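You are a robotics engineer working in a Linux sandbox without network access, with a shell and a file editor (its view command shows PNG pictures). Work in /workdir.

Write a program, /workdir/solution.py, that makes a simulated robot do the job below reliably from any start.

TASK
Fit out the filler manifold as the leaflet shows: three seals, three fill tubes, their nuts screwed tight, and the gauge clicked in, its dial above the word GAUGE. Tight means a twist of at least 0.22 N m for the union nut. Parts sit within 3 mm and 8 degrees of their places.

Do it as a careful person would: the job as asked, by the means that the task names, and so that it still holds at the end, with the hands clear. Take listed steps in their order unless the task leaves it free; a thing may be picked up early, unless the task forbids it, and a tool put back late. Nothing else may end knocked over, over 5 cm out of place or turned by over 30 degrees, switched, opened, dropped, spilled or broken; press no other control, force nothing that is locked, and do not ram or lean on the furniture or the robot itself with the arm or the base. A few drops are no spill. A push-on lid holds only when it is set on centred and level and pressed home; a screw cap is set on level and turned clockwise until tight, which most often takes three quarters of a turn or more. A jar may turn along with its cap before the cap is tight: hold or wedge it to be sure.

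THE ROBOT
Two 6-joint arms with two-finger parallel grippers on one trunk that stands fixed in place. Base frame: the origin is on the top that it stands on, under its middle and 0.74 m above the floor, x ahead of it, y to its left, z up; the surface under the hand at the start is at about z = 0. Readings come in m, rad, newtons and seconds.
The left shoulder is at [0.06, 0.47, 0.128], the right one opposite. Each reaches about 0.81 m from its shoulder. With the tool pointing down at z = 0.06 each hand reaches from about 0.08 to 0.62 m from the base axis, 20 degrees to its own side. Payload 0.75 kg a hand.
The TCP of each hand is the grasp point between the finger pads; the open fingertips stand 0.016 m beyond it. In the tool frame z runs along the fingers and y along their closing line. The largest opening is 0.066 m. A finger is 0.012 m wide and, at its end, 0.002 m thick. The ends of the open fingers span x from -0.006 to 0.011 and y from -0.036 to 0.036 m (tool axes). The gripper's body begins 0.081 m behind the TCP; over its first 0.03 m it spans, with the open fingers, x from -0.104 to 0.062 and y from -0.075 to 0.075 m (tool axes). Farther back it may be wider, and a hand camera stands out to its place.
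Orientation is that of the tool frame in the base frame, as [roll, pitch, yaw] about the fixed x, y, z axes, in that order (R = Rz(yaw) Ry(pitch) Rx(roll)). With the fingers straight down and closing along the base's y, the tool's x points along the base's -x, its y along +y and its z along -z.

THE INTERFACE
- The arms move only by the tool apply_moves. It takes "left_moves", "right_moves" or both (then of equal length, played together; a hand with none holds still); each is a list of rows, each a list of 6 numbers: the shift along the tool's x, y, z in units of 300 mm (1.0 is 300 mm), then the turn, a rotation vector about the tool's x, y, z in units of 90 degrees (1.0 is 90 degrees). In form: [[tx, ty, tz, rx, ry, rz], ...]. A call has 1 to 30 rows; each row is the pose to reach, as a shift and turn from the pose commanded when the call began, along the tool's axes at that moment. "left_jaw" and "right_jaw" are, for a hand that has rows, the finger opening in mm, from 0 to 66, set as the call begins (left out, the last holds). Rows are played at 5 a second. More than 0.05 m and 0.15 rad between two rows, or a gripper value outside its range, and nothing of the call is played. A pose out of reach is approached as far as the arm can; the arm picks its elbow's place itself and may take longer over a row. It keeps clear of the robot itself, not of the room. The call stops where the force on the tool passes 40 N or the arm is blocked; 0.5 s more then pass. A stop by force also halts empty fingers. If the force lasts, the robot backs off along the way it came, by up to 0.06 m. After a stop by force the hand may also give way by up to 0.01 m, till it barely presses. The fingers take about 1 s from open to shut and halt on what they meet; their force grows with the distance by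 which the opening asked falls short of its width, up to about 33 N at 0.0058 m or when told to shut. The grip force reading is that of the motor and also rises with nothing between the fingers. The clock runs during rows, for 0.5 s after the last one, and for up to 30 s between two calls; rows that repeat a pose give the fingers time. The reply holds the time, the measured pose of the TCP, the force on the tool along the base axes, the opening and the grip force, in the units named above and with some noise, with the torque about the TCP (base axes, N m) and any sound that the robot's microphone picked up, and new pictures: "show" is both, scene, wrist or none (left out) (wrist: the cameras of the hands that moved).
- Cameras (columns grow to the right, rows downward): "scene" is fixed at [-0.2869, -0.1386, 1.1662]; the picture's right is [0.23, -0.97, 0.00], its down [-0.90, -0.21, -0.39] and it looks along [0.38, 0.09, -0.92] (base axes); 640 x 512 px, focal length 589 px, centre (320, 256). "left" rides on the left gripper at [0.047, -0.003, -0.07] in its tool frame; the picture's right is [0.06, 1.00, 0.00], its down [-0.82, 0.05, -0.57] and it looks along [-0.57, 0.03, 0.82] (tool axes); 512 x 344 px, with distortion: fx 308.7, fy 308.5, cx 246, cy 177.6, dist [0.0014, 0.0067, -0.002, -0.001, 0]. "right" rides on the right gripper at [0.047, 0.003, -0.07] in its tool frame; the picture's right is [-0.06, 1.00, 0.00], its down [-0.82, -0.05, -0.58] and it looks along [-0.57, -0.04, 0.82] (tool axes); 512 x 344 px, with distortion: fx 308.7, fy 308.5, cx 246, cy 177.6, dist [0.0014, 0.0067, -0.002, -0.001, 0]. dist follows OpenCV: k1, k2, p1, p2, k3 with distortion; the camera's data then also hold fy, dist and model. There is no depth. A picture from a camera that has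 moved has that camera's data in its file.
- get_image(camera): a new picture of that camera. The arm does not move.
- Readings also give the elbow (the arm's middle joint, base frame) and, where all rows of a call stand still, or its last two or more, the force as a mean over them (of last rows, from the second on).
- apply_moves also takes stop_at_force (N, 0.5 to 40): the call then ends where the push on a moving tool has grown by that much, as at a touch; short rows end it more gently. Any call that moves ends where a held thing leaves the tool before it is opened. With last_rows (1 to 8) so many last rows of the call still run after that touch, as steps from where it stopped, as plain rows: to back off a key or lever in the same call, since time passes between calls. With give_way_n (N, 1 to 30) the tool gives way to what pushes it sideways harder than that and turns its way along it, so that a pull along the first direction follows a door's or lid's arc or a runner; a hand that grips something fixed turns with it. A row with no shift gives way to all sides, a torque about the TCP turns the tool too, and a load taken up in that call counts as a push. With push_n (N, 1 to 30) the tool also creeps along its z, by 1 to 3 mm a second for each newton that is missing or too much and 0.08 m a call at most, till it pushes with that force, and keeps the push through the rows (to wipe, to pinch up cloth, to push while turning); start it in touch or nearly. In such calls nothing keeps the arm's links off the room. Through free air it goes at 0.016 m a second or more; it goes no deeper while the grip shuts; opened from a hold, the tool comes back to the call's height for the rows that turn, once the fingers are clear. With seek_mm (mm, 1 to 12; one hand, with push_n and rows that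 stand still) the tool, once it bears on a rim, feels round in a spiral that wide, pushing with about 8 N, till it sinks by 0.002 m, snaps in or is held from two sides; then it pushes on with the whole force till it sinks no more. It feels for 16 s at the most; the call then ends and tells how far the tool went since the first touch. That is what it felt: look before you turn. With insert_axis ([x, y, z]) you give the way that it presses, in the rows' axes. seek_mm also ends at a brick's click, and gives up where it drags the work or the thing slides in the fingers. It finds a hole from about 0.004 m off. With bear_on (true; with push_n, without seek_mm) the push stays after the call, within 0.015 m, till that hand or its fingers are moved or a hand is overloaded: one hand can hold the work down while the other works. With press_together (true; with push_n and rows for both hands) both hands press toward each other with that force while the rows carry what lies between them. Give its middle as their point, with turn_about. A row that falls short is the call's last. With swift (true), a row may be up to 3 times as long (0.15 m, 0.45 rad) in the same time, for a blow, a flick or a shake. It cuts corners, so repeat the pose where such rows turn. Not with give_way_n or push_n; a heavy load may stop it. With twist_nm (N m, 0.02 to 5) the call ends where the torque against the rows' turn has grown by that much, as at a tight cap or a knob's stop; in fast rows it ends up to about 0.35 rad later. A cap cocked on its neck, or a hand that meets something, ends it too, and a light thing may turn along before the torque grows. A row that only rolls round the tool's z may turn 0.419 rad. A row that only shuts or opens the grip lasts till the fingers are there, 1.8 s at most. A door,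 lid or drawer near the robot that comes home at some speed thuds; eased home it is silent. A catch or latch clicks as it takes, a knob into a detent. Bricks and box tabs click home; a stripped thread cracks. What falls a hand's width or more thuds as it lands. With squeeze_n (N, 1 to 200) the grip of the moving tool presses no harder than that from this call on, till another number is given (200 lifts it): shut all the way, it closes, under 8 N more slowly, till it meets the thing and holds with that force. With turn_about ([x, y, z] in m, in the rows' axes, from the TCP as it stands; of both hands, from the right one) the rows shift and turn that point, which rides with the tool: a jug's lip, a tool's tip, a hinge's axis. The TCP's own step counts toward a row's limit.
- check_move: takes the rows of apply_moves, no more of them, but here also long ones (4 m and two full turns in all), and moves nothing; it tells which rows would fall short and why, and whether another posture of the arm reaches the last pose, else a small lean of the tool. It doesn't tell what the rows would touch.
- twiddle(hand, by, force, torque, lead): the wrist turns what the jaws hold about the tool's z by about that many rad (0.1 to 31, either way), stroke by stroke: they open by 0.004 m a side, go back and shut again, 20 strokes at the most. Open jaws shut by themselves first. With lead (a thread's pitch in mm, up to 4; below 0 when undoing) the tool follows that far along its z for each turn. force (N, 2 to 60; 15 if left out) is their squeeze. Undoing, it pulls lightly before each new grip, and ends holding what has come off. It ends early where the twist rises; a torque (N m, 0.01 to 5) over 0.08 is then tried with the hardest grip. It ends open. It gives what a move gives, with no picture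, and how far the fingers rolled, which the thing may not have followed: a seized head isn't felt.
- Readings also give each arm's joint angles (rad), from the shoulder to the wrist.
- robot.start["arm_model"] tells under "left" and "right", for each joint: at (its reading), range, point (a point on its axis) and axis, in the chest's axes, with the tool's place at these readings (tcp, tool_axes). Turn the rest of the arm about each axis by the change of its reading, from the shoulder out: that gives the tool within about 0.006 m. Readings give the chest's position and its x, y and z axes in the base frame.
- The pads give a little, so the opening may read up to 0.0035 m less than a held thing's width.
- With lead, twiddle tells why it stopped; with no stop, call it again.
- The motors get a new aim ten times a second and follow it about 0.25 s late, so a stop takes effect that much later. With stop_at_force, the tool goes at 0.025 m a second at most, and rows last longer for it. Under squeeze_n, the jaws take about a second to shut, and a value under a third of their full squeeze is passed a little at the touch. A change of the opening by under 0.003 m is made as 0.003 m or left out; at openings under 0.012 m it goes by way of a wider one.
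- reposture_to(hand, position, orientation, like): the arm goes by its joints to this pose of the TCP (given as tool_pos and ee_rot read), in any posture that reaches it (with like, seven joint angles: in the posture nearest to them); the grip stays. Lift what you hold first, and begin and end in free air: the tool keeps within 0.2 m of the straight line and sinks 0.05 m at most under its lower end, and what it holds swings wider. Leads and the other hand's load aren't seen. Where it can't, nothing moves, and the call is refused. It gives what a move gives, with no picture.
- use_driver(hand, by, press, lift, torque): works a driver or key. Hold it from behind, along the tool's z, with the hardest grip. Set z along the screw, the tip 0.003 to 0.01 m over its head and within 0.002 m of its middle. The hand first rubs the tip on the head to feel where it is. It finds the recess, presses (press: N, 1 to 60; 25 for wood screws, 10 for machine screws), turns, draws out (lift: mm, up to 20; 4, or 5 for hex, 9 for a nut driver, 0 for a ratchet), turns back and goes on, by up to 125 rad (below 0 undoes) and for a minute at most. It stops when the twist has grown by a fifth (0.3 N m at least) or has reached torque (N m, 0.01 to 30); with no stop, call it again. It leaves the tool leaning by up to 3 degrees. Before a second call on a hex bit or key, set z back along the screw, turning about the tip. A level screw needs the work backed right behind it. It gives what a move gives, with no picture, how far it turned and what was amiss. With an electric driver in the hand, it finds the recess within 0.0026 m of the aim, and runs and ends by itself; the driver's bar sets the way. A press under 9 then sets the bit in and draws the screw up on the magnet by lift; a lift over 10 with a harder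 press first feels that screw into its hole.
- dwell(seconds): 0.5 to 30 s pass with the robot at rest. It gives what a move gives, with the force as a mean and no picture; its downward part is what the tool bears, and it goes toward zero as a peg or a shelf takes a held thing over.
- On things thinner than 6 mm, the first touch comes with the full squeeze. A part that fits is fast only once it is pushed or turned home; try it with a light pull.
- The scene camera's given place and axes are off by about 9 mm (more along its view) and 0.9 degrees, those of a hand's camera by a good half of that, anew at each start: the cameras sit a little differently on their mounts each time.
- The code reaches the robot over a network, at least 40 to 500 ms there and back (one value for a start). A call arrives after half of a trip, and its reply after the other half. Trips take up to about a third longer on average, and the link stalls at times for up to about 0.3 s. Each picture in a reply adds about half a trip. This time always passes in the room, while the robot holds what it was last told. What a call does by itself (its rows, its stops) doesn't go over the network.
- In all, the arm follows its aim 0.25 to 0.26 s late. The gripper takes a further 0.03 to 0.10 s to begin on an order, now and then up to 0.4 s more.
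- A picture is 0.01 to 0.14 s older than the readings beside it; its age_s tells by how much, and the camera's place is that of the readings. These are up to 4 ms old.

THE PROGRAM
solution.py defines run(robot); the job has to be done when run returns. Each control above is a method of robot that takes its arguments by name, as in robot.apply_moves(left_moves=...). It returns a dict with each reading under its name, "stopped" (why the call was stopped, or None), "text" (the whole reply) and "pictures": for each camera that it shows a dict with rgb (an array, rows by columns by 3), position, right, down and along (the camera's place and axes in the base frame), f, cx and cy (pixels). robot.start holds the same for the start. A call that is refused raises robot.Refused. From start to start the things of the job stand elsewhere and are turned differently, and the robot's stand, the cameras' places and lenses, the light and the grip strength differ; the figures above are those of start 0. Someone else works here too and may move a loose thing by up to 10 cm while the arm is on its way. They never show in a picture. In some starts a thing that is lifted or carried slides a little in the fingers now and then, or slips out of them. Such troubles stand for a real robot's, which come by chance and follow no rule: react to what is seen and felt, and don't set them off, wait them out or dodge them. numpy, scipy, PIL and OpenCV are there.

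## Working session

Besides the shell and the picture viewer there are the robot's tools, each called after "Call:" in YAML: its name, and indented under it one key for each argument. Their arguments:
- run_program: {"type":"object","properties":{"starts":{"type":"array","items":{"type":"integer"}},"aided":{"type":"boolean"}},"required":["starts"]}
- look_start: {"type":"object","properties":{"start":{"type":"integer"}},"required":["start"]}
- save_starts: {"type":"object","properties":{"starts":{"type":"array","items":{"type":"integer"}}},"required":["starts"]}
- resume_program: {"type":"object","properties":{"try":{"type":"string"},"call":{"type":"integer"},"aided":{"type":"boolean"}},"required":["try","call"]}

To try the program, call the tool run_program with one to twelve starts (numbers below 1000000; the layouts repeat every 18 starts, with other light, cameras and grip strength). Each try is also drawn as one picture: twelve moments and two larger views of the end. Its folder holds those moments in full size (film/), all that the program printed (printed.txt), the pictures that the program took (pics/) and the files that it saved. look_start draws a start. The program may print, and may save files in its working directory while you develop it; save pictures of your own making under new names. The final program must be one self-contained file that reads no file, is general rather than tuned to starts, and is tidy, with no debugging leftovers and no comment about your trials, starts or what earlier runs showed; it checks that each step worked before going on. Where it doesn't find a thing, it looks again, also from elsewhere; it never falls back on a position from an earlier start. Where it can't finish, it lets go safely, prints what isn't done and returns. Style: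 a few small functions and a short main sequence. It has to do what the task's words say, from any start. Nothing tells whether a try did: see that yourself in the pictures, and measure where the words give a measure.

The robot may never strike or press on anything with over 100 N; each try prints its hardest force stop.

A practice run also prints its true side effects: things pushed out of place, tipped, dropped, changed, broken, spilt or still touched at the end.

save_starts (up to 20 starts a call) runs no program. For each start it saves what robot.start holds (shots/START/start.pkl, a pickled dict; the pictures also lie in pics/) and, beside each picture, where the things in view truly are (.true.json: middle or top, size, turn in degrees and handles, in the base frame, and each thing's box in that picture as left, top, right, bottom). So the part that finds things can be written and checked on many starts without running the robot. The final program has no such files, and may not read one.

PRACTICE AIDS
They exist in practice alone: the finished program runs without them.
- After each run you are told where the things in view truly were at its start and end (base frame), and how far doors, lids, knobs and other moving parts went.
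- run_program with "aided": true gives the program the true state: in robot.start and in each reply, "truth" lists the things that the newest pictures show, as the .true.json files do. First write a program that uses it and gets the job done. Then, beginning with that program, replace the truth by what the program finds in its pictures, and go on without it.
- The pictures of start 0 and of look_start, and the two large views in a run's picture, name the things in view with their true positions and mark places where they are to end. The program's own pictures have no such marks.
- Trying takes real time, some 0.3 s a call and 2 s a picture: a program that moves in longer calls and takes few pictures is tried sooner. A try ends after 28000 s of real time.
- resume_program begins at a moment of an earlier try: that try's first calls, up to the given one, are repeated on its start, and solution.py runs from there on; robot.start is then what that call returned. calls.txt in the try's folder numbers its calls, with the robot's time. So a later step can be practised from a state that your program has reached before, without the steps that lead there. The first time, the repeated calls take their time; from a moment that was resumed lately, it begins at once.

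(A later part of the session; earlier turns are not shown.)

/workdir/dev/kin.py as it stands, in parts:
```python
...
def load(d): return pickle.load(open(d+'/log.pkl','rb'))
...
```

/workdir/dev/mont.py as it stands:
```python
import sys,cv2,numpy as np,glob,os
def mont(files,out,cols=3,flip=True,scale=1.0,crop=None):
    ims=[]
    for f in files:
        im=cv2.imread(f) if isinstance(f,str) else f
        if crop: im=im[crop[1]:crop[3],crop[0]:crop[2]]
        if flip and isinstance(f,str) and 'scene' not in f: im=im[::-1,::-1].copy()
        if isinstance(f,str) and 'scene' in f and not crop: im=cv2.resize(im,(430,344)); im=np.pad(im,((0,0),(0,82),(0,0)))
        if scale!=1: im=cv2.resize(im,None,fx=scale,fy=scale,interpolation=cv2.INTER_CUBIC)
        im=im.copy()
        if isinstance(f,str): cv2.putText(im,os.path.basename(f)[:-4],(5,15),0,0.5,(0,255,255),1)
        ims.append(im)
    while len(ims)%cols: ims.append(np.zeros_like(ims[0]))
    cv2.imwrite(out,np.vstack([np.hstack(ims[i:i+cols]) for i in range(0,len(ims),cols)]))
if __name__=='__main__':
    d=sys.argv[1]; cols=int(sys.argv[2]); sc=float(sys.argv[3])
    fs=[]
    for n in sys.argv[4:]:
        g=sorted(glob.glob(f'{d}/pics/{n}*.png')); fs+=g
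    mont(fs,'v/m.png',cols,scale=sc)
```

```bash
cd /workdir; cat dev/err2.py dev/err.py dev/man2.py; cat dev/e4.py
```

```text
import sys; sys.path.insert(0,'dev')
from err import *
def grav(q,s):
    T,p,a=fk(q,s); tau=np.zeros(6)
    bodies=[(1,0.8,(p[1]+p[2])/2*0.5+p[2]*0.5),(2,0.6,(p[2]+p[4])/2),(4,0.3,p[4]*.7+T[:3,3]*.3),(5,0.7,app(T,np.array([-0.015,0,-0.1])))]
    for j,m,c in bodies:
        for k in range(j+1): tau[k]+=a[k]@np.cross(c-p[k],[0,0,-9.81*m])
    return tau
def fit(D,s,use):
    sig=dict(off=[.06]*6,base=[.01]*3,btilt=[.01]*2,tool=[.003]*3,trot=[.005]*3,comp=[.02]*5,link=[.003]*2,back=[.01]*5,scale=[.02]*6)
    S=np.concatenate([sig[k] for k in use]); idx=np.cumsum([0]+[len(sig[k]) for k in use])
    def res(x):
        g={k:np.zeros(len(v)) for k,v in sig.items()}; g.update({k:(x*S)[idx[i]:idx[i+1]] for i,k in enumerate(use)}); out=[]
        for q,Tt,tau,prev in D:
            qq=q+g['off']+np.r_[0,g['comp']]*tau+np.r_[0,g['back']]*np.tanh(tau/0.05)+g['scale']*q
            T,p,a=fk(qq,s); T=T.copy(); T[:3,3]+=g['link'][0]*(p[2]-p[1])/.306+g['link'][1]*(p[4]-p[2])/.3
            o=np.array([0.06,0.47*s,0]); Rb=rotv(np.r_[g['btilt'],0])
            T=pose(Rb,o-Rb@o+g['base'])@T@pose(rotv(g['trot']),g['tool'])
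            out.append(np.r_[np.degrees(logr(Tt[:3,:3]@T[:3,:3].T)),(Tt[:3,3]-T[:3,3])*1e3])
        return np.array(out)
    o=least_squares(lambda x:np.r_[(res(x)/[.1,.1,.1,.25,.25,.25]).ravel(),x],np.zeros(len(S)),loss='soft_l1',f_scale=2)
    return res(o.x),{k:(o.x*S)[idx[i]:idx[i+1]]*1e3 for i,k in enumerate(use)}
for run in ['runs/004_start0','runs/004_start6','runs/004_start7']:
    for h,s in (('left',1),('right',-1)):
        D=[]
        for v in V:
            if v['run']==run and v['h']==h and v['score']>0.75:
                Tt=M@inv(v['T'])@inv(v['X']); q=ik(tool_T(v['r'],h),Q(v['r'],h),s); D.append((q,Tt,grav(q,s),0))
        print(run,h)
        for use in (['off'],['off','base'],['off','comp'],['off','base','tool','trot','comp'],['off','base','btilt','tool','trot','comp','back','link','scale']):
            r,g=fit(D,s,use); print('  ',len(use),1.48*np.median(abs(r),0), g if len(use)==5 else '')
import sys; sys.path.insert(0,'dev')
from vis import *
np.set_printoptions(precision=2,suppress=True,linewidth=170)
G,V=pickle.load(open('dev/V2.pkl','rb'))
def jac(q,s):
    T,p,a=fk(q,s); return np.vstack([a.T,np.cross(a,T[:3,3]-p).T])
def ik(T,q,s):
    q=q.copy()
    for i in range(6):
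        F=fk(q,s)[0]; q+=np.linalg.solve(jac(q,s),np.r_[logr(T[:3,:3]@F[:3,:3].T),T[:3,3]-F[:3,3]])
    return q
M=pose(np.eye(3),[.21,-.01,0])
if __name__=='__main__':
  for run in ['runs/004_start0','runs/004_start6','runs/004_start7']:
    for h,s in (('left',1),('right',-1)):
        A=[]
        for v in V:
            if v['run']==run and v['h']==h and v['score']>0.7:
                Tt=M@inv(v['T'])@inv(v['X']); Tr=tool_T(v['r'],h); q=ik(Tr,Q(v['r'],h),s); qt=ik(Tt,q,s)
                A.append(np.r_[np.degrees(qt-q),(Tt[:3,3]-Tr[:3,3])*1e3,np.degrees(logr(Tt[:3,:3]@Tr[:3,:3].T))])
                if run[-1]=='6' and h=='right': print(v['tag'],q,A[-1])
        A=np.array(A); print(run,h,len(A),'\n mean',A.mean(0),'\n std ',A.std(0))
import sys; sys.path.insert(0,'dev')
import man
from man import *
from scipy.sparse import lil_matrix
V=pickle.load(open('dev/V.pkl','rb'))
G=dict(G0,mx=210,my=-10,nr=19.3,nz=24,bfx=0,pzf=8)
base_model=man.model; base_vis=man.visible
def mk(v):
    nuts=[t['centre'] for t in pickle.load(open(f"shots/{v['run'].split('start')[1]}/start.pkl",'rb')).get('truth',[])]
import json
def nuts(run):
    s=run.split('start')[1]; return [t['centre'] for t in json.load(open(f'shots/{s}/pics/000_scene.true.json'))['things'] if t['name']=='union nut']
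NU={r:nuts(r) for r in {v['run'] for v in V}}
cur=[None]
def model2(G,eye):
    E,tags=base_model(G,eye); N=[ring((c[0]-G['mx']*1e-3,c[1]-G['my']*1e-3,G['nz']*1e-3),G['nr']*1e-3,RED,16) for c in cur[0]]
    return np.vstack([E]+N),np.r_[tags,['n']*48]
man.model=model2
keys=[k for k in G if k not in('nz','bfx','pzf')]
for it,reach in enumerate((8,5,3,2.5,2.5)):
    for v in V: cur[0]=NU[v['run']]; fitview(v,G,(reach,reach))
    # Gauss-Newton with the poses eliminated
    for inner in range(3):
        H=np.zeros((len(keys),)*2); b=np.zeros(len(keys)); st=[]; allr={}
        Ms={}
        for run in NU:
            cur[0]=NU[run]; E0=model2(G,0)[0][:,:3]; Ms[run]=(E0,[model2(dict(G,**{k:G[k]+.01}),0)[0][:,:3] for k in keys])
        for v in V:
            ok=v['ok']; E0,Es=Ms[v['run']]; f=lambda T,P:((project(v['p'],app(T,P[ok]))-v['m'][ok])*v['n'][ok]).sum(1)
            r=f(v['T'],E0); Jg=np.array([(f(v['T'],E)-r)/.01 for E in Es]).T
            Jp=np.array([(f(pose(rotv(d[:3]),d[3:])@v['T'],E0)-r)/1e-5 for d in np.eye(6)*1e-5]).T
            w=1/(1+(r/(reach/6))**2); A=Jp.T@(w[:,None]*Jp)+np.eye(6)*100; B=Jp.T@(w[:,None]*Jg); Ai=np.linalg.inv(A)
            H+=Jg.T@(w[:,None]*Jg)-B.T@Ai@B; bp=Jp.T@(w*r); b+=Jg.T@(w*r)-B.T@Ai@bp; st.append((Ai,B,bp))
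            for t,x in zip(v['tags'][ok],r): allr.setdefault(t,[]).append(x)
        dg=-np.linalg.solve(H+np.eye(len(keys))*1e-3,b)
        for k,x in zip(keys,dg): G[k]+=x
        for v,(Ai,B,bp) in zip(V,st):
            d=-Ai@(bp+B@dg); v['T']=pose(rotv(d[:3]),d[3:])@v['T']
print({k:round(float(x),2) for k,x in G.items()}); print({str(t):(len(x),round(np.median(x),2),round(np.median(np.abs(x)),2)) for t,x in allr.items()})
print(np.sort([v['score'] for v in V])[::10])
pickle.dump((G,V),open('dev/V2.pkl','wb'))
def run(robot):
    import sys,io
    sys.stdout=open('out.txt','w')
    rec('start',robot.start)
    R=Arm(robot,'right'); L=Arm(robot,'left')
    L.go([0.3,0.2,0.3],DOWN)
    R.go([0.3,-0.2,0.3],rz(90)@DOWN)
    R.go([0.3,-0.1,0.42],rz(90)@DOWN@ry(-60),hold=3)
    for yaw in (0,-45,-90,-135,-180):
        L.go([0.3,0.15,0.27],rz(yaw)@DOWN,hold=2,tag='L')
        rec('see',robot.get_image(camera='right'))
    L.go([0.3,0.25,0.3],rz(-90)@DOWN)
    R.go([0.3,-0.2,0.3],rz(90)@DOWN)
    L.go([0.2,0.25,0.3],rz(-135)@DOWN@ry(-20),show='wrist')
    L.go([0.1,0.2,0.25],rz(-120)@DOWN@ry(-20),show='wrist')
    L.go([0.2,0.25,0.3],rz(-90)@DOWN)
    R.go([0.1,-0.2,0.25],rz(120)@DOWN@ry(-20),show='wrist')
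    R.go([0.0,-0.2,0.25],rz(90)@DOWN@ry(-20),show='wrist')
    for y in (-0.15,-0.12,-0.1,-0.08,-0.06):
        for z in (0.25,):
            d=R.cR.T@(np.array([0,y,z])-R.cp); rv=Rot.from_matrix(R.cR.T@rz(90)@DOWN).as_rotvec()
            print(y,robot.check_move(right_moves=[list(map(float,np.r_[d/.3,rv/np.pi*2]))]))
    R.go([0.06,-0.2,0.25],rz(90)@DOWN)
    for yaw in (0,45,90,135,180):
        d=R.cR.T@(np.array([0.06,-0.035,0.2])-R.cp); rv=Rot.from_matrix(R.cR.T@rz(yaw)@DOWN).as_rotvec()
        print(yaw,robot.check_move(right_moves=[list(map(float,np.r_[d*k/4/.3,rv/np.pi*2])) for k in range(5)])['text'])
    dump()
```

View /workdir/start0/pics/000_scene.png

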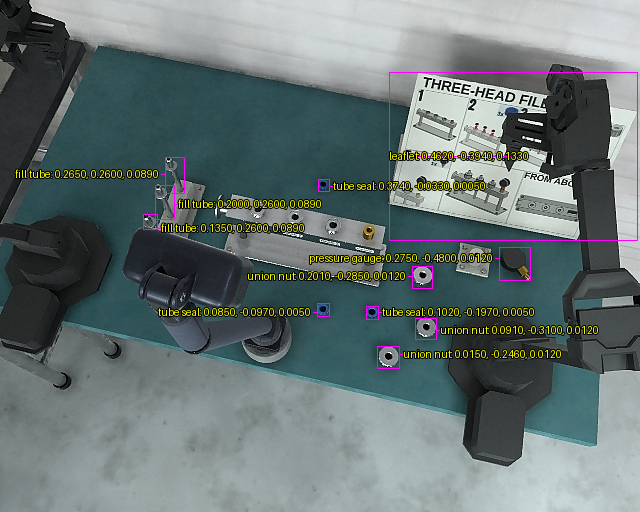

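```bash
cd /workdir; cat shots/0/pics/000_scene.true.json | head -c 3500; ls runs/003_start0/pics; python3 -c "
import sys; sys.path.insert(0,'dev')
from mont import mont
import cv2
ims=[cv2.imread(f'shots/{i}/pics/000_scene.png') for i in range(18)]
mont(ims[:9],'v/m1.png',3); mont(ims[9:],'v/m2.png',3)"
```

```text
{"time_s": 0.0, "things": [{"name": "tube seal", "centre": [0.374, -0.033, 0.005], "size": [0.024, 0.024, 0.01], "yaw": 160.0, "tilt": 0, "foot_top_z": [0.0, 0.01], "box": [318, 179, 329, 191]}, {"name": "fill tube", "centre": [0.135, 0.26, 0.089], "size": [0.024, 0.024, 0.165], "yaw": -90.0, "tilt": 0, "foot_top_z": [0.006, 0.171], "box": [143, 214, 157, 229]}, {"name": "tube seal", "centre": [0.085, -0.097, 0.005], "size": [0.024, 0.024, 0.01], "yaw": 148.0, "tilt": 0, "foot_top_z": [0.0, 0.01], "box": [317, 303, 329, 316]}, {"name": "fill tube", "centre": [0.2, 0.26, 0.089], "size": [0.024, 0.024, 0.165], "yaw": -90.0, "tilt": 0, "foot_top_z": [0.006, 0.171], "box": [155, 185, 174, 219]}, {"name": "tube seal", "centre": [0.102, -0.197, 0.005], "size": [0.024, 0.024, 0.01], "yaw": 59.0, "tilt": 0, "foot_top_z": [0.0, 0.01], "box": [366, 306, 378, 319]}, {"name": "fill tube", "centre": [0.265, 0.26, 0.089], "size": [0.024, 0.024, 0.165], "yaw": -90.0, "tilt": 0, "foot_top_z": [0.006, 0.171], "box": [165, 157, 184, 193]}, {"name": "union nut", "centre": [0.091, -0.31, 0.012], "size": [0.04, 0.04, 0.024], "yaw": -39.0, "tilt": 0, "foot_top_z": [0.0, 0.024], "box": [415, 318, 436, 339]}, {"name": "union nut", "centre": [0.201, -0.285, 0.012], "size": [0.04, 0.04, 0.024], "yaw": -139.0, "tilt": 0, "foot_top_z": [0.0, 0.024], "box": [412, 266, 432, 288]}, {"name": "union nut", "centre": [0.015, -0.246, 0.012], "size": [0.04, 0.04, 0.024], "yaw": 47.0, "tilt": 0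, "foot_top_z": [0.0, 0.024], "box": [377, 346, 399, 368]}, {"name": "pressure gauge", "centre": [0.275, -0.48, 0.012], "size": [0.05, 0.024, 0.079], "yaw": 135.0, "tilt": 90, "foot_top_z": [0.0, 0.024], "box": [499, 247, 530, 280]}, {"name": "leaflet", "centre": [0.462, -0.394, 0.133], "size": [0.42, 0.193, 0.265], "yaw": -89.0, "tilt": 0, "foot_top_z": [0.0, 0.265], "box": [389, 72, 637, 240]}]}000_left.json
000_left.png
000_right.json
000_right.png
000_scene.json
000_scene.png
002_right.json
002_right.png
002_scene.json
002_scene.png
003_right.json
003_right.png
004_right.json
004_right.png
005_right.json
005_right.png
007_right.json
007_right.png
008_right.json
008_right.png
009_right.json
009_right.png
011_right.json
011_right.png
012_right.json
012_right.png
013_right.json
013_right.png
015_right.json
015_right.png
016_right.json
016_right.png
017_right.json
017_right.png
019_right.json
019_right.png
020_right.json
020_right.png
021_right.json
021_right.png
021_scene.json
021_scene.png
022_left.json
022_left.png
023_left.json
023_left.png
025_left.json
025_left.png
025_scene.json
025_scene.png
```

View /workdir/v/m1.png

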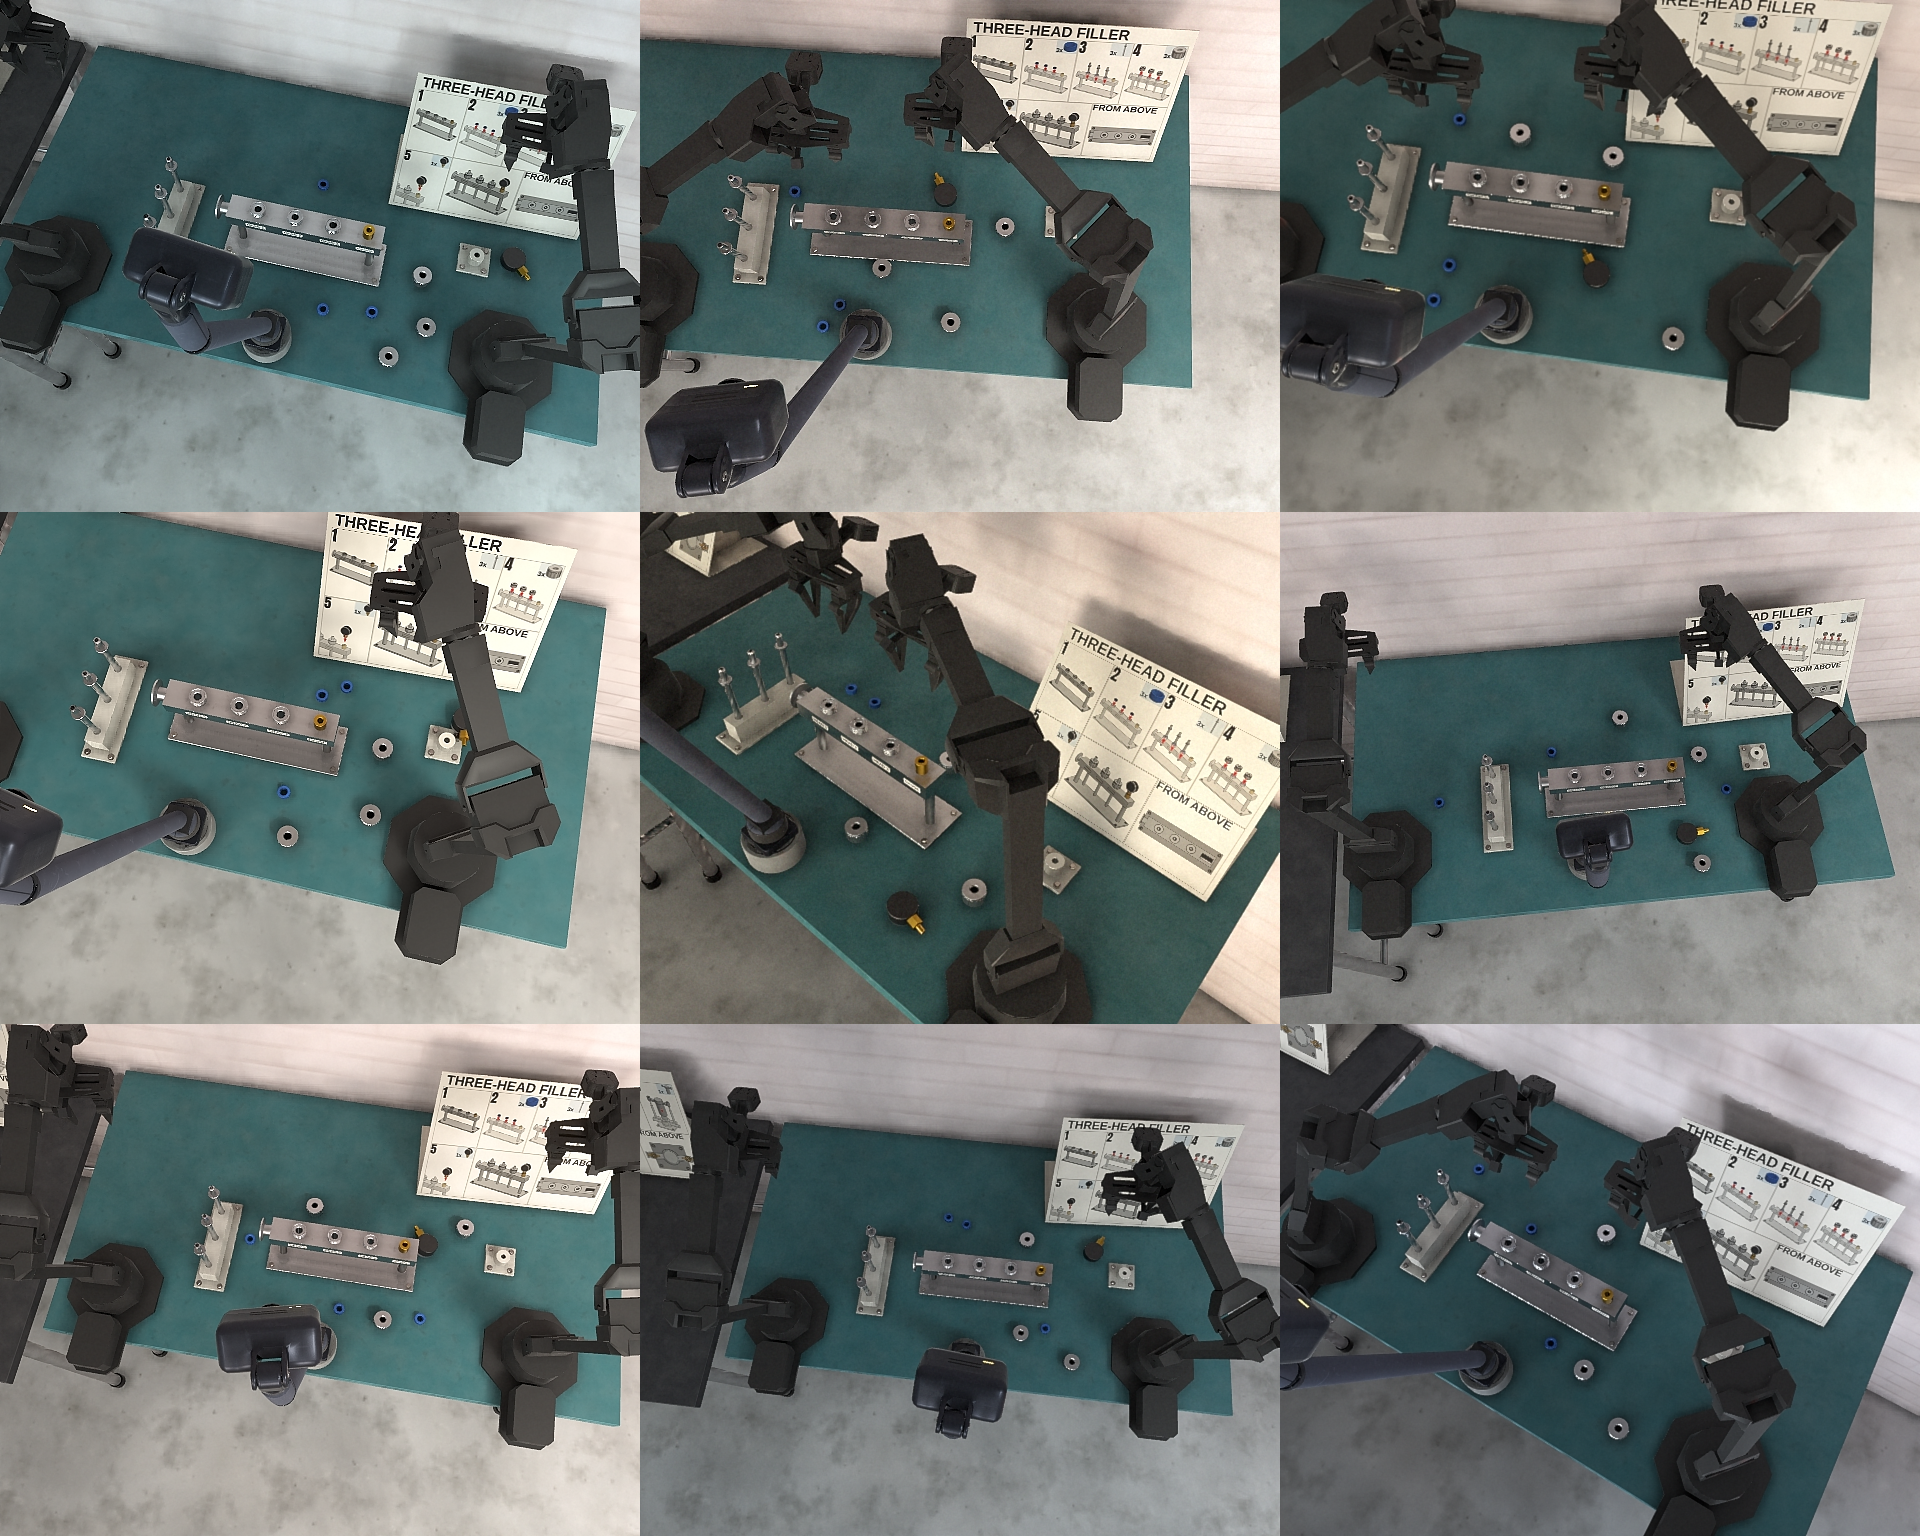

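View /workdir/v/m2.png

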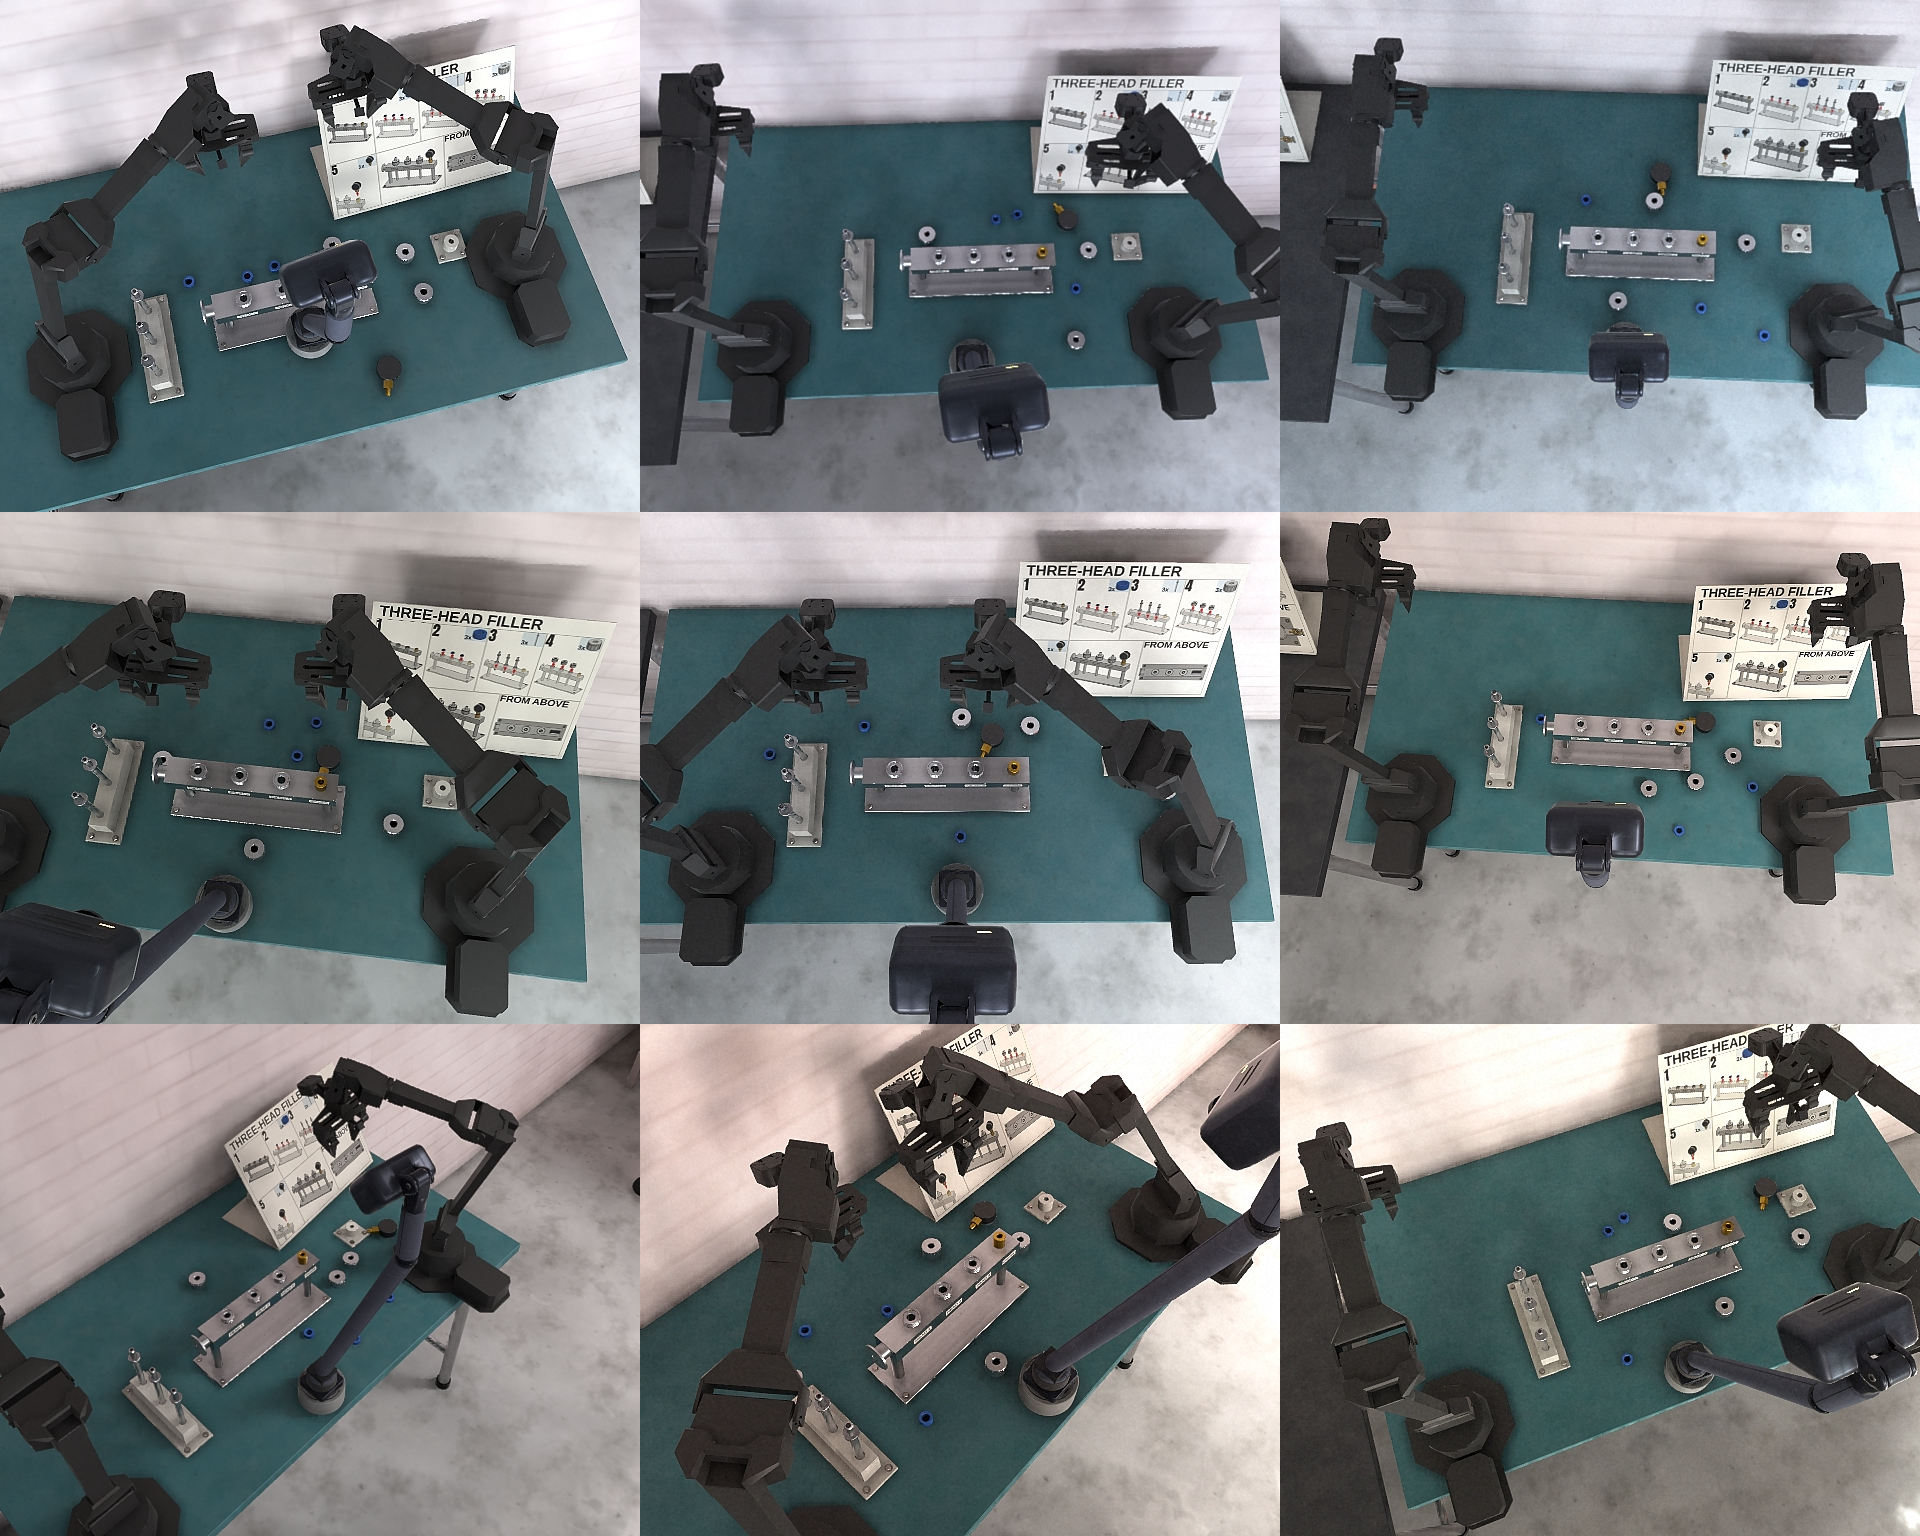

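```bash
cd /workdir; python3 dev/mont.py runs/003_start0 4 0.9 003_r 004_r 005_r 007_r 008_r 009_r 011_r 012_r 013_r 015_r 016_r 017_r 019_r 020_r 023_l 025_l; python3 - <<'E'
import json
for i in range(18):
    T=json.load(open(f'/workdir/shots/{i}/pics/000_scene.true.json'))['things']
    f=lambda n:' '.join('(%d,%d)'%(t['centre'][0]*1e3,t['centre'][1]*1e3) for t in T if t['name']==n)
    g=[t for t in T if t['name']=='pressure gauge']
    print(i,'S',f('tube seal'),'N',f('union nut'),'G',f('pressure gauge'),[(t['yaw'],t['tilt']) for t in g],'L',f('leaflet'))
E
```

```text
0 S (374,-33) (85,-97) (102,-197) N (91,-310) (201,-285) (15,-246) G (275,-480) [(135.0, 90)] L (462,-394)
1 S (11,93) (59,63) (296,189) N (246,-269) (139,-18) (37,-169) G (323,-131) [(-63.0, 90)] L (514,-374)
2 S (81,121) (380,160) (12,136) N (336,-156) (360,32) (-1,-309) G (111,-147) [(-55.0, 90)] L (489,-378)
3 S (107,-157) (345,-229) (316,-184) N (97,-326) (230,-323) (24,-185) G (307,-470) [(96.0, 99)] L (499,-355)
4 S (363,122) (361,190) (275,50) N (146,-319) (111,-85) (334,-109) G (49,-264) [(169.0, 90)] L (480,-407)
5 S (174,348) (280,66) (141,-354) N (234,-298) (-39,-264) (351,-114) G (37,-254) [(-176.0, 90)] L (423,-480)
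6 S (225,190) (93,-41) (100,-223) N (82,-141) (327,54) (330,-300) G (285,-208) [(-58.0, 85)] L (509,-386)
7 S (385,88) (104,-196) (370,36) N (83,-134) (339,-131) (25,-265) G (338,-318) [(-121.0, 90)] L (511,-382)
8 S (311,97) (381,287) (110,-81) N (94,-169) (378,-56) (30,-284) G  [] L (507,-332)
9 S (156,101) (174,224) (165,39) N (27,-250) (175,-92) (123,-239) G (-124,-131) [(72.0, 90)] L (346,-319)
10 S (362,-129) (167,-254) (351,-75) N (311,95) (257,-291) (44,-238) G (352,-243) [(-58.0, 90)] L (510,-389)
11 S (347,102) (38,-310) (95,-170) N (344,-59) (102,18) (249,-272) G (403,-74) [(96.0, 90)] L (513,-373)
12 S (378,-26) (313,-94) (393,-124) N (268,174) (188,-299) (108,-39) G (299,-156) [(79.0, 90)] L (464,-424)
13 S (285,394) (348,197) (109,-6) N (342,-155) (202,-429) (361,-10) G (309,-68) [(65.0, 90)] L (511,-327)
14 S (12,-175) (275,176) (129,-349) N (201,-301) (130,-211) (106,-100) G (287,-219) [(-2.0, 90)] L (457,-382)
15 S (42,-153) (128,-91) (65,-297) N (204,-315) (187,-248) (422,-10) G (219,-449) [(-37.0, 90)] L (481,-416)
16 S (404,215) (117,185) (325,79) N (94,28) (365,-83) (242,-219) G (348,-217) [(8.0, 90)] L (511,-357)
17 S (63,111) (370,-3) (351,42) N (180,-349) (93,-123) (313,-97) G (307,-325) [(57.0, 90)] L (500,-350)
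```

View /workdir/v/m.png

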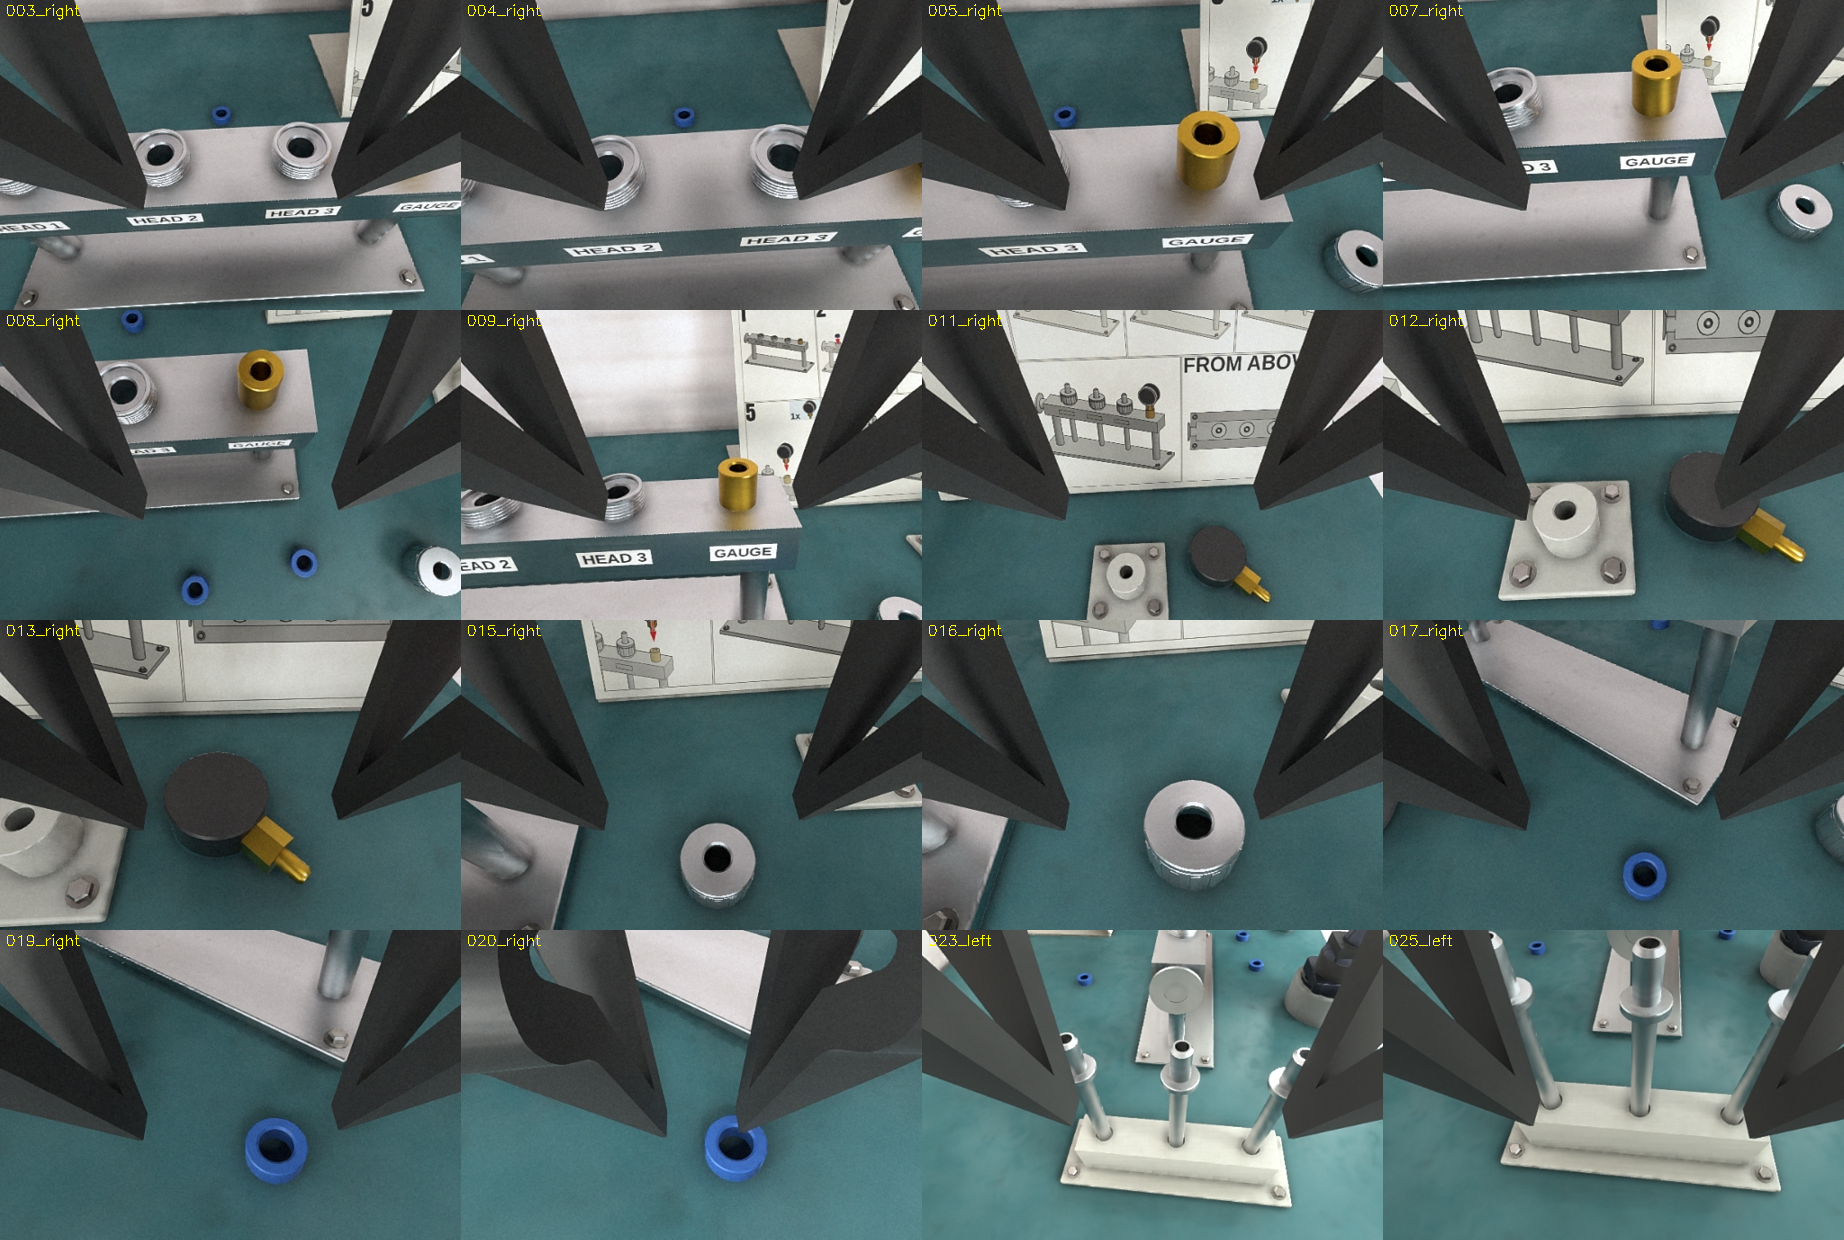

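```bash
mkdir -p /workdir/src; cd /workdir; cat dev/e2.py | head -40; python3 - <<'E'
import sys; sys.path.insert(0,'dev')
from kin import *
L=load('runs/004_start0')
t,r=L[3]
print(t,{k:v for k,v in r.items() if k not in('pictures','text','cmd')}); print(r['text'])
p=list(r['pictures'].values())[0]; print({k:v for k,v in p.items() if k!='rgb'})
import pickle
G,V=pickle.load(open('dev/V2.pkl','rb')); print({k:round(float(x),2) for k,x in G.items()})
for i in (0,1,2,5,9,12):
    s=pickle.load(open(f'shots/{i}/start.pkl','rb')); print(i,s['left_tool_pos'],s['right_tool_pos'],s['right_ee_rot'])
E
```

```text
def run(robot):
    rec('start',robot.start)
    R=Arm(robot,'right'); L=Arm(robot,'left')
    t0=time.time()
    rng=np.random.default_rng(1)
    hp=R.p.copy()
    R.go([0.22,-0.25,0.33],DOWN,hold=2)
    for i in range(26):
        tgt=np.array([0.21,rng.uniform(-0.18,0.04),0.1])
        yaw=rng.choice([0,0,20,45,70,90,-20]); tilt=rng.uniform(-15,25); roll=rng.uniform(-15,15)
        Rm=rz(yaw)@rx(roll)@DOWN@ry(tilt)
        d=rng.uniform(0.08,0.2)
        ray=Rm@np.array([-0.35,0,0.94])
        p=tgt-ray*d
        R.go(p,Rm,hold=2,show='wrist',tag='R%d'%i)
    R.go([0.2,-0.35,0.3],DOWN,hold=2,show='both')
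    L.go([0.22,0.25,0.33],DOWN,hold=2)
    for i in range(20):
        tgt=np.array([0.21,rng.uniform(-0.05,0.1),0.1])
        yaw=-rng.choice([0,20,45,70,90]); tilt=rng.uniform(-15,15); roll=rng.uniform(-25,0)
        Rm=rx(roll)@rz(yaw)@DOWN@ry(tilt)
        d=rng.uniform(0.09,0.19)
        ray=Rm@np.array([-0.35,0,0.94])
        p=tgt-ray*d
        p[2]=max(p[2],0.2 if p[1]<0.12 else 0.24)
        L.go(p,Rm,hold=2,show='wrist',tag='L%d'%i)
    L.go([0.35,0.25,0.3],DOWN,hold=2)
    L.go([0.36,0.2,0.12],DOWN@ry(20),hold=2)
    for j in (66,50,36,24,12,0):
        L.go(jaw=j,hold=6,show='wrist',tag='LJ%d'%j)
    R.go([0.2,-0.35,0.12],rz(90)@DOWN@ry(20),hold=2)
    for j in (66,50,36,24,12,0):
        R.go(jaw=j,hold=6,show='wrist',tag='RJ%d'%j)
    print('real time',time.time()-t0)
    dump()
R1 {'stopped': None, 't': 10.1, 'left_tool_pos': [0.3007, 0.4703, 0.333], 'left_ee_rot': [3.14, -0.014, 3.138], 'left_ft_force': [-2.7, 0.7, -2.2], 'left_mean force': [-1.71, 0.35, -1.62], 'left_wrist_torque': [-0.07, -0.11, -0.04], 'left_grip_width': 0.066, 'left_grip_force': 0.1, 'left_joint angles': [0.002, -0.323, 0.0, 1.55, -0.002, 1.929, -0.003], 'left_elbow': [0.0211, 0.47, 0.4311], 'right_tool_pos': [0.2086, -0.0806, 0.2434], 'right_ee_rot': [-3.082, -0.3, 2.771], 'right_ft_force': [-5.5, -12.9, -6.6], 'right_mean force': [-6.36, -12.31, -6.47], 'right_wrist_torque': [0.21, -0.13, -0.08], 'right_grip_width': 0.066, 'right_grip_force': 0.1, 'right_joint angles': [1.068, 0.258, 0.0, 1.21, 0.297, 1.768, 1.473], 'right_elbow': [0.1251, -0.3519, 0.403], "right joints allow a turn about the tool's z of": [1.571, -4.538], 'chest position': [-0.0001, 0.0, 0.1281], 'chest axes': [[1.0, 0.0, 0.0], [0.0, 1.0, 0.0], [0.0, 0.0, 1.0]], 'truth': [{'name': 'tube seal', 'centre': [0.374, -0.033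, 0.005], 'size': [0.024, 0.024, 0.01], 'yaw': 160.0, 'tilt': 0, 'foot_top_z': [0.0, 0.01]}, {'name': 'fill tube', 'centre': [0.135, 0.26, 0.089], 'size': [0.024, 0.024, 0.165], 'yaw': -90.0, 'tilt': 0, 'foot_top_z': [0.006, 0.171]}, {'name': 'tube seal', 'centre': [0.085, -0.097, 0.005], 'size': [0.024, 0.024, 0.01], 'yaw': 148.0, 'tilt': 0, 'foot_top_z': [0.0, 0.01]}, {'name': 'fill tube', 'centre': [0.2, 0.26, 0.089], 'size': [0.024, 0.024, 0.165], 'yaw': -90.0, 'tilt': 0, 'foot_top_z': [0.006, 0.171]}, {'name': 'tube seal', 'centre': [0.102, -0.197, 0.005], 'size': [0.024, 0.024, 0.01], 'yaw': 59.0, 'tilt': 0, 'foot_top_z': [0.0, 0.01]}, {'name': 'fill tube', 'centre': [0.265, 0.26, 0.089], 'size': [0.024, 0.024, 0.165], 'yaw': -90.0, 'tilt': 0, 'foot_top_z': [0.006, 0.171]}, {'name': 'union nut', 'centre': [0.091, -0.31, 0.012], 'size': [0.04, 0.04, 0.024], 'yaw': -39.0, 'tilt': 0, 'foot_top_z': [0.0, 0.024]}, {'name': 'union nut', 'centre': [0.201, -0.285, 0.012], 'size': [0.04, 0.04, 0.024], 'yaw': -139.0, 'tilt': 0, 'foot_top_z': [0.0, 0.024]}, {'name': 'union nut', 'centre': [0.015, -0.246, 0.012], 'size': [0.04, 0.04, 0.024], 'yaw': 47.0, 'tilt': 0, 'foot_top_z': [0.0, 0.024]}, {'name': 'pressure gauge', 'centre': [0.275, -0.48, 0.012], 'size': [0.05, 0.024, 0.079], 'yaw': 135.0, 'tilt': 90, 'foot_top_z': [0.0, 0.024]}, {'name': 'leaflet', 'centre': [0.462, -0.394, 0.133], 'size': [0.42, 0.193, 0.265], 'yaw': -89.0, 'tilt': 0, 'foot_top_z': [0.0, 0.265]}], 'hand': 'right'}
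t: 10.1
left_tool_pos: [0.3007, 0.4703, 0.333]
left_ee_rot: [3.14, -0.014, 3.138]
left_ft_force: [-2.7, 0.7, -2.2]
left_mean force: [-1.71, 0.35, -1.62]
left_wrist_torque: [-0.07, -0.11, -0.04]
left_grip_width: 0.066
left_grip_force: 0.1
left_joint angles: [0.002, -0.323, 0.0, 1.55, -0.002, 1.929, -0.003]
left_elbow: [0.0211, 0.47, 0.4311]
right_tool_pos: [0.2086, -0.0806, 0.2434]
right_ee_rot: [-3.082, -0.3, 2.771]
right_ft_force: [-5.5, -12.9, -6.6]
right_mean force: [-6.36, -12.31, -6.47]
right_wrist_torque: [0.21, -0.13, -0.08]
right_grip_width: 0.066
right_grip_force: 0.1
right_joint angles: [1.068, 0.258, 0.0, 1.21, 0.297, 1.768, 1.473]
right_elbow: [0.1251, -0.3519, 0.403]
right joints allow a turn about the tool's z of: [1.571, -4.538]
chest position: [-0.0001, 0.0, 0.1281]
chest axes: [[1.0, 0.0, 0.0], [0.0, 1.0, 0.0], [0.0, 0.0, 1.0]]
{'position': array([ 0.1881, -0.0666,  0.324 ]), 'right': array([ 0.3965,  0.9151, -0.0739]), 'down': array([ 0.8812, -0.3566,  0.3104]), 'along': array([ 0.2577, -0.1882, -0.9477]), 'f': 308.7, 'cx': 246.0, 'cy': 177.6, 'fy': 308.5, 'dist': array([ 0.0014,  0.0067, -0.002 , -0.001 ,  0.    ]), 'model': 'radial', 'age_s': 0.114}
{'bw': 25.07, 'by0': -174.96, 'by1': 134.95, 'bz': 137.46, 'bz0': 105.75, 'pw': 49.86, 'py0': -189.59, 'py1': 149.57, 'pz': 7.38, 'sp': 74.97, 'sy': -144.91, 'sz': 160.11, 'sr': 10.8, 'shr': 4.82, 'shz': 159.24, 'hr': 6.79, 'hz': 147.26, 'lz': 121.02, 'lh': 5.76, 'lw': 20.14, 'lwg': 18.08, 'mx': 210.0, 'my': -9.97, 'nr': 19.41, 'nz': 24.0, 'bfx': 0.0, 'pzf': 8.0}
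0 [0.3007, 0.4702, 0.3329] [0.2976, -0.3992, 0.3379] [-3.14, -0.009, 3.14]
1 [0.2791, 0.0733, 0.2911] [0.318, -0.1528, 0.2912] [-3.128, -0.009, -3.138]
2 [0.2709, 0.1005, 0.2908] [0.3043, -0.1791, 0.2917] [-3.13, -0.009, -3.138]
5 [0.3969, 0.4696, 0.2855] [0.3356, -0.2974, 0.2916] [-3.133, -0.012, -3.14]
9 [0.2716, 0.0984, 0.291] [0.3164, -0.1565, 0.2911] [-3.129, -0.01, -3.138]
12 [0.275, 0.0878, 0.2912] [0.3022, -0.1831, 0.2914] [-3.129, -0.009, -3.138]
```

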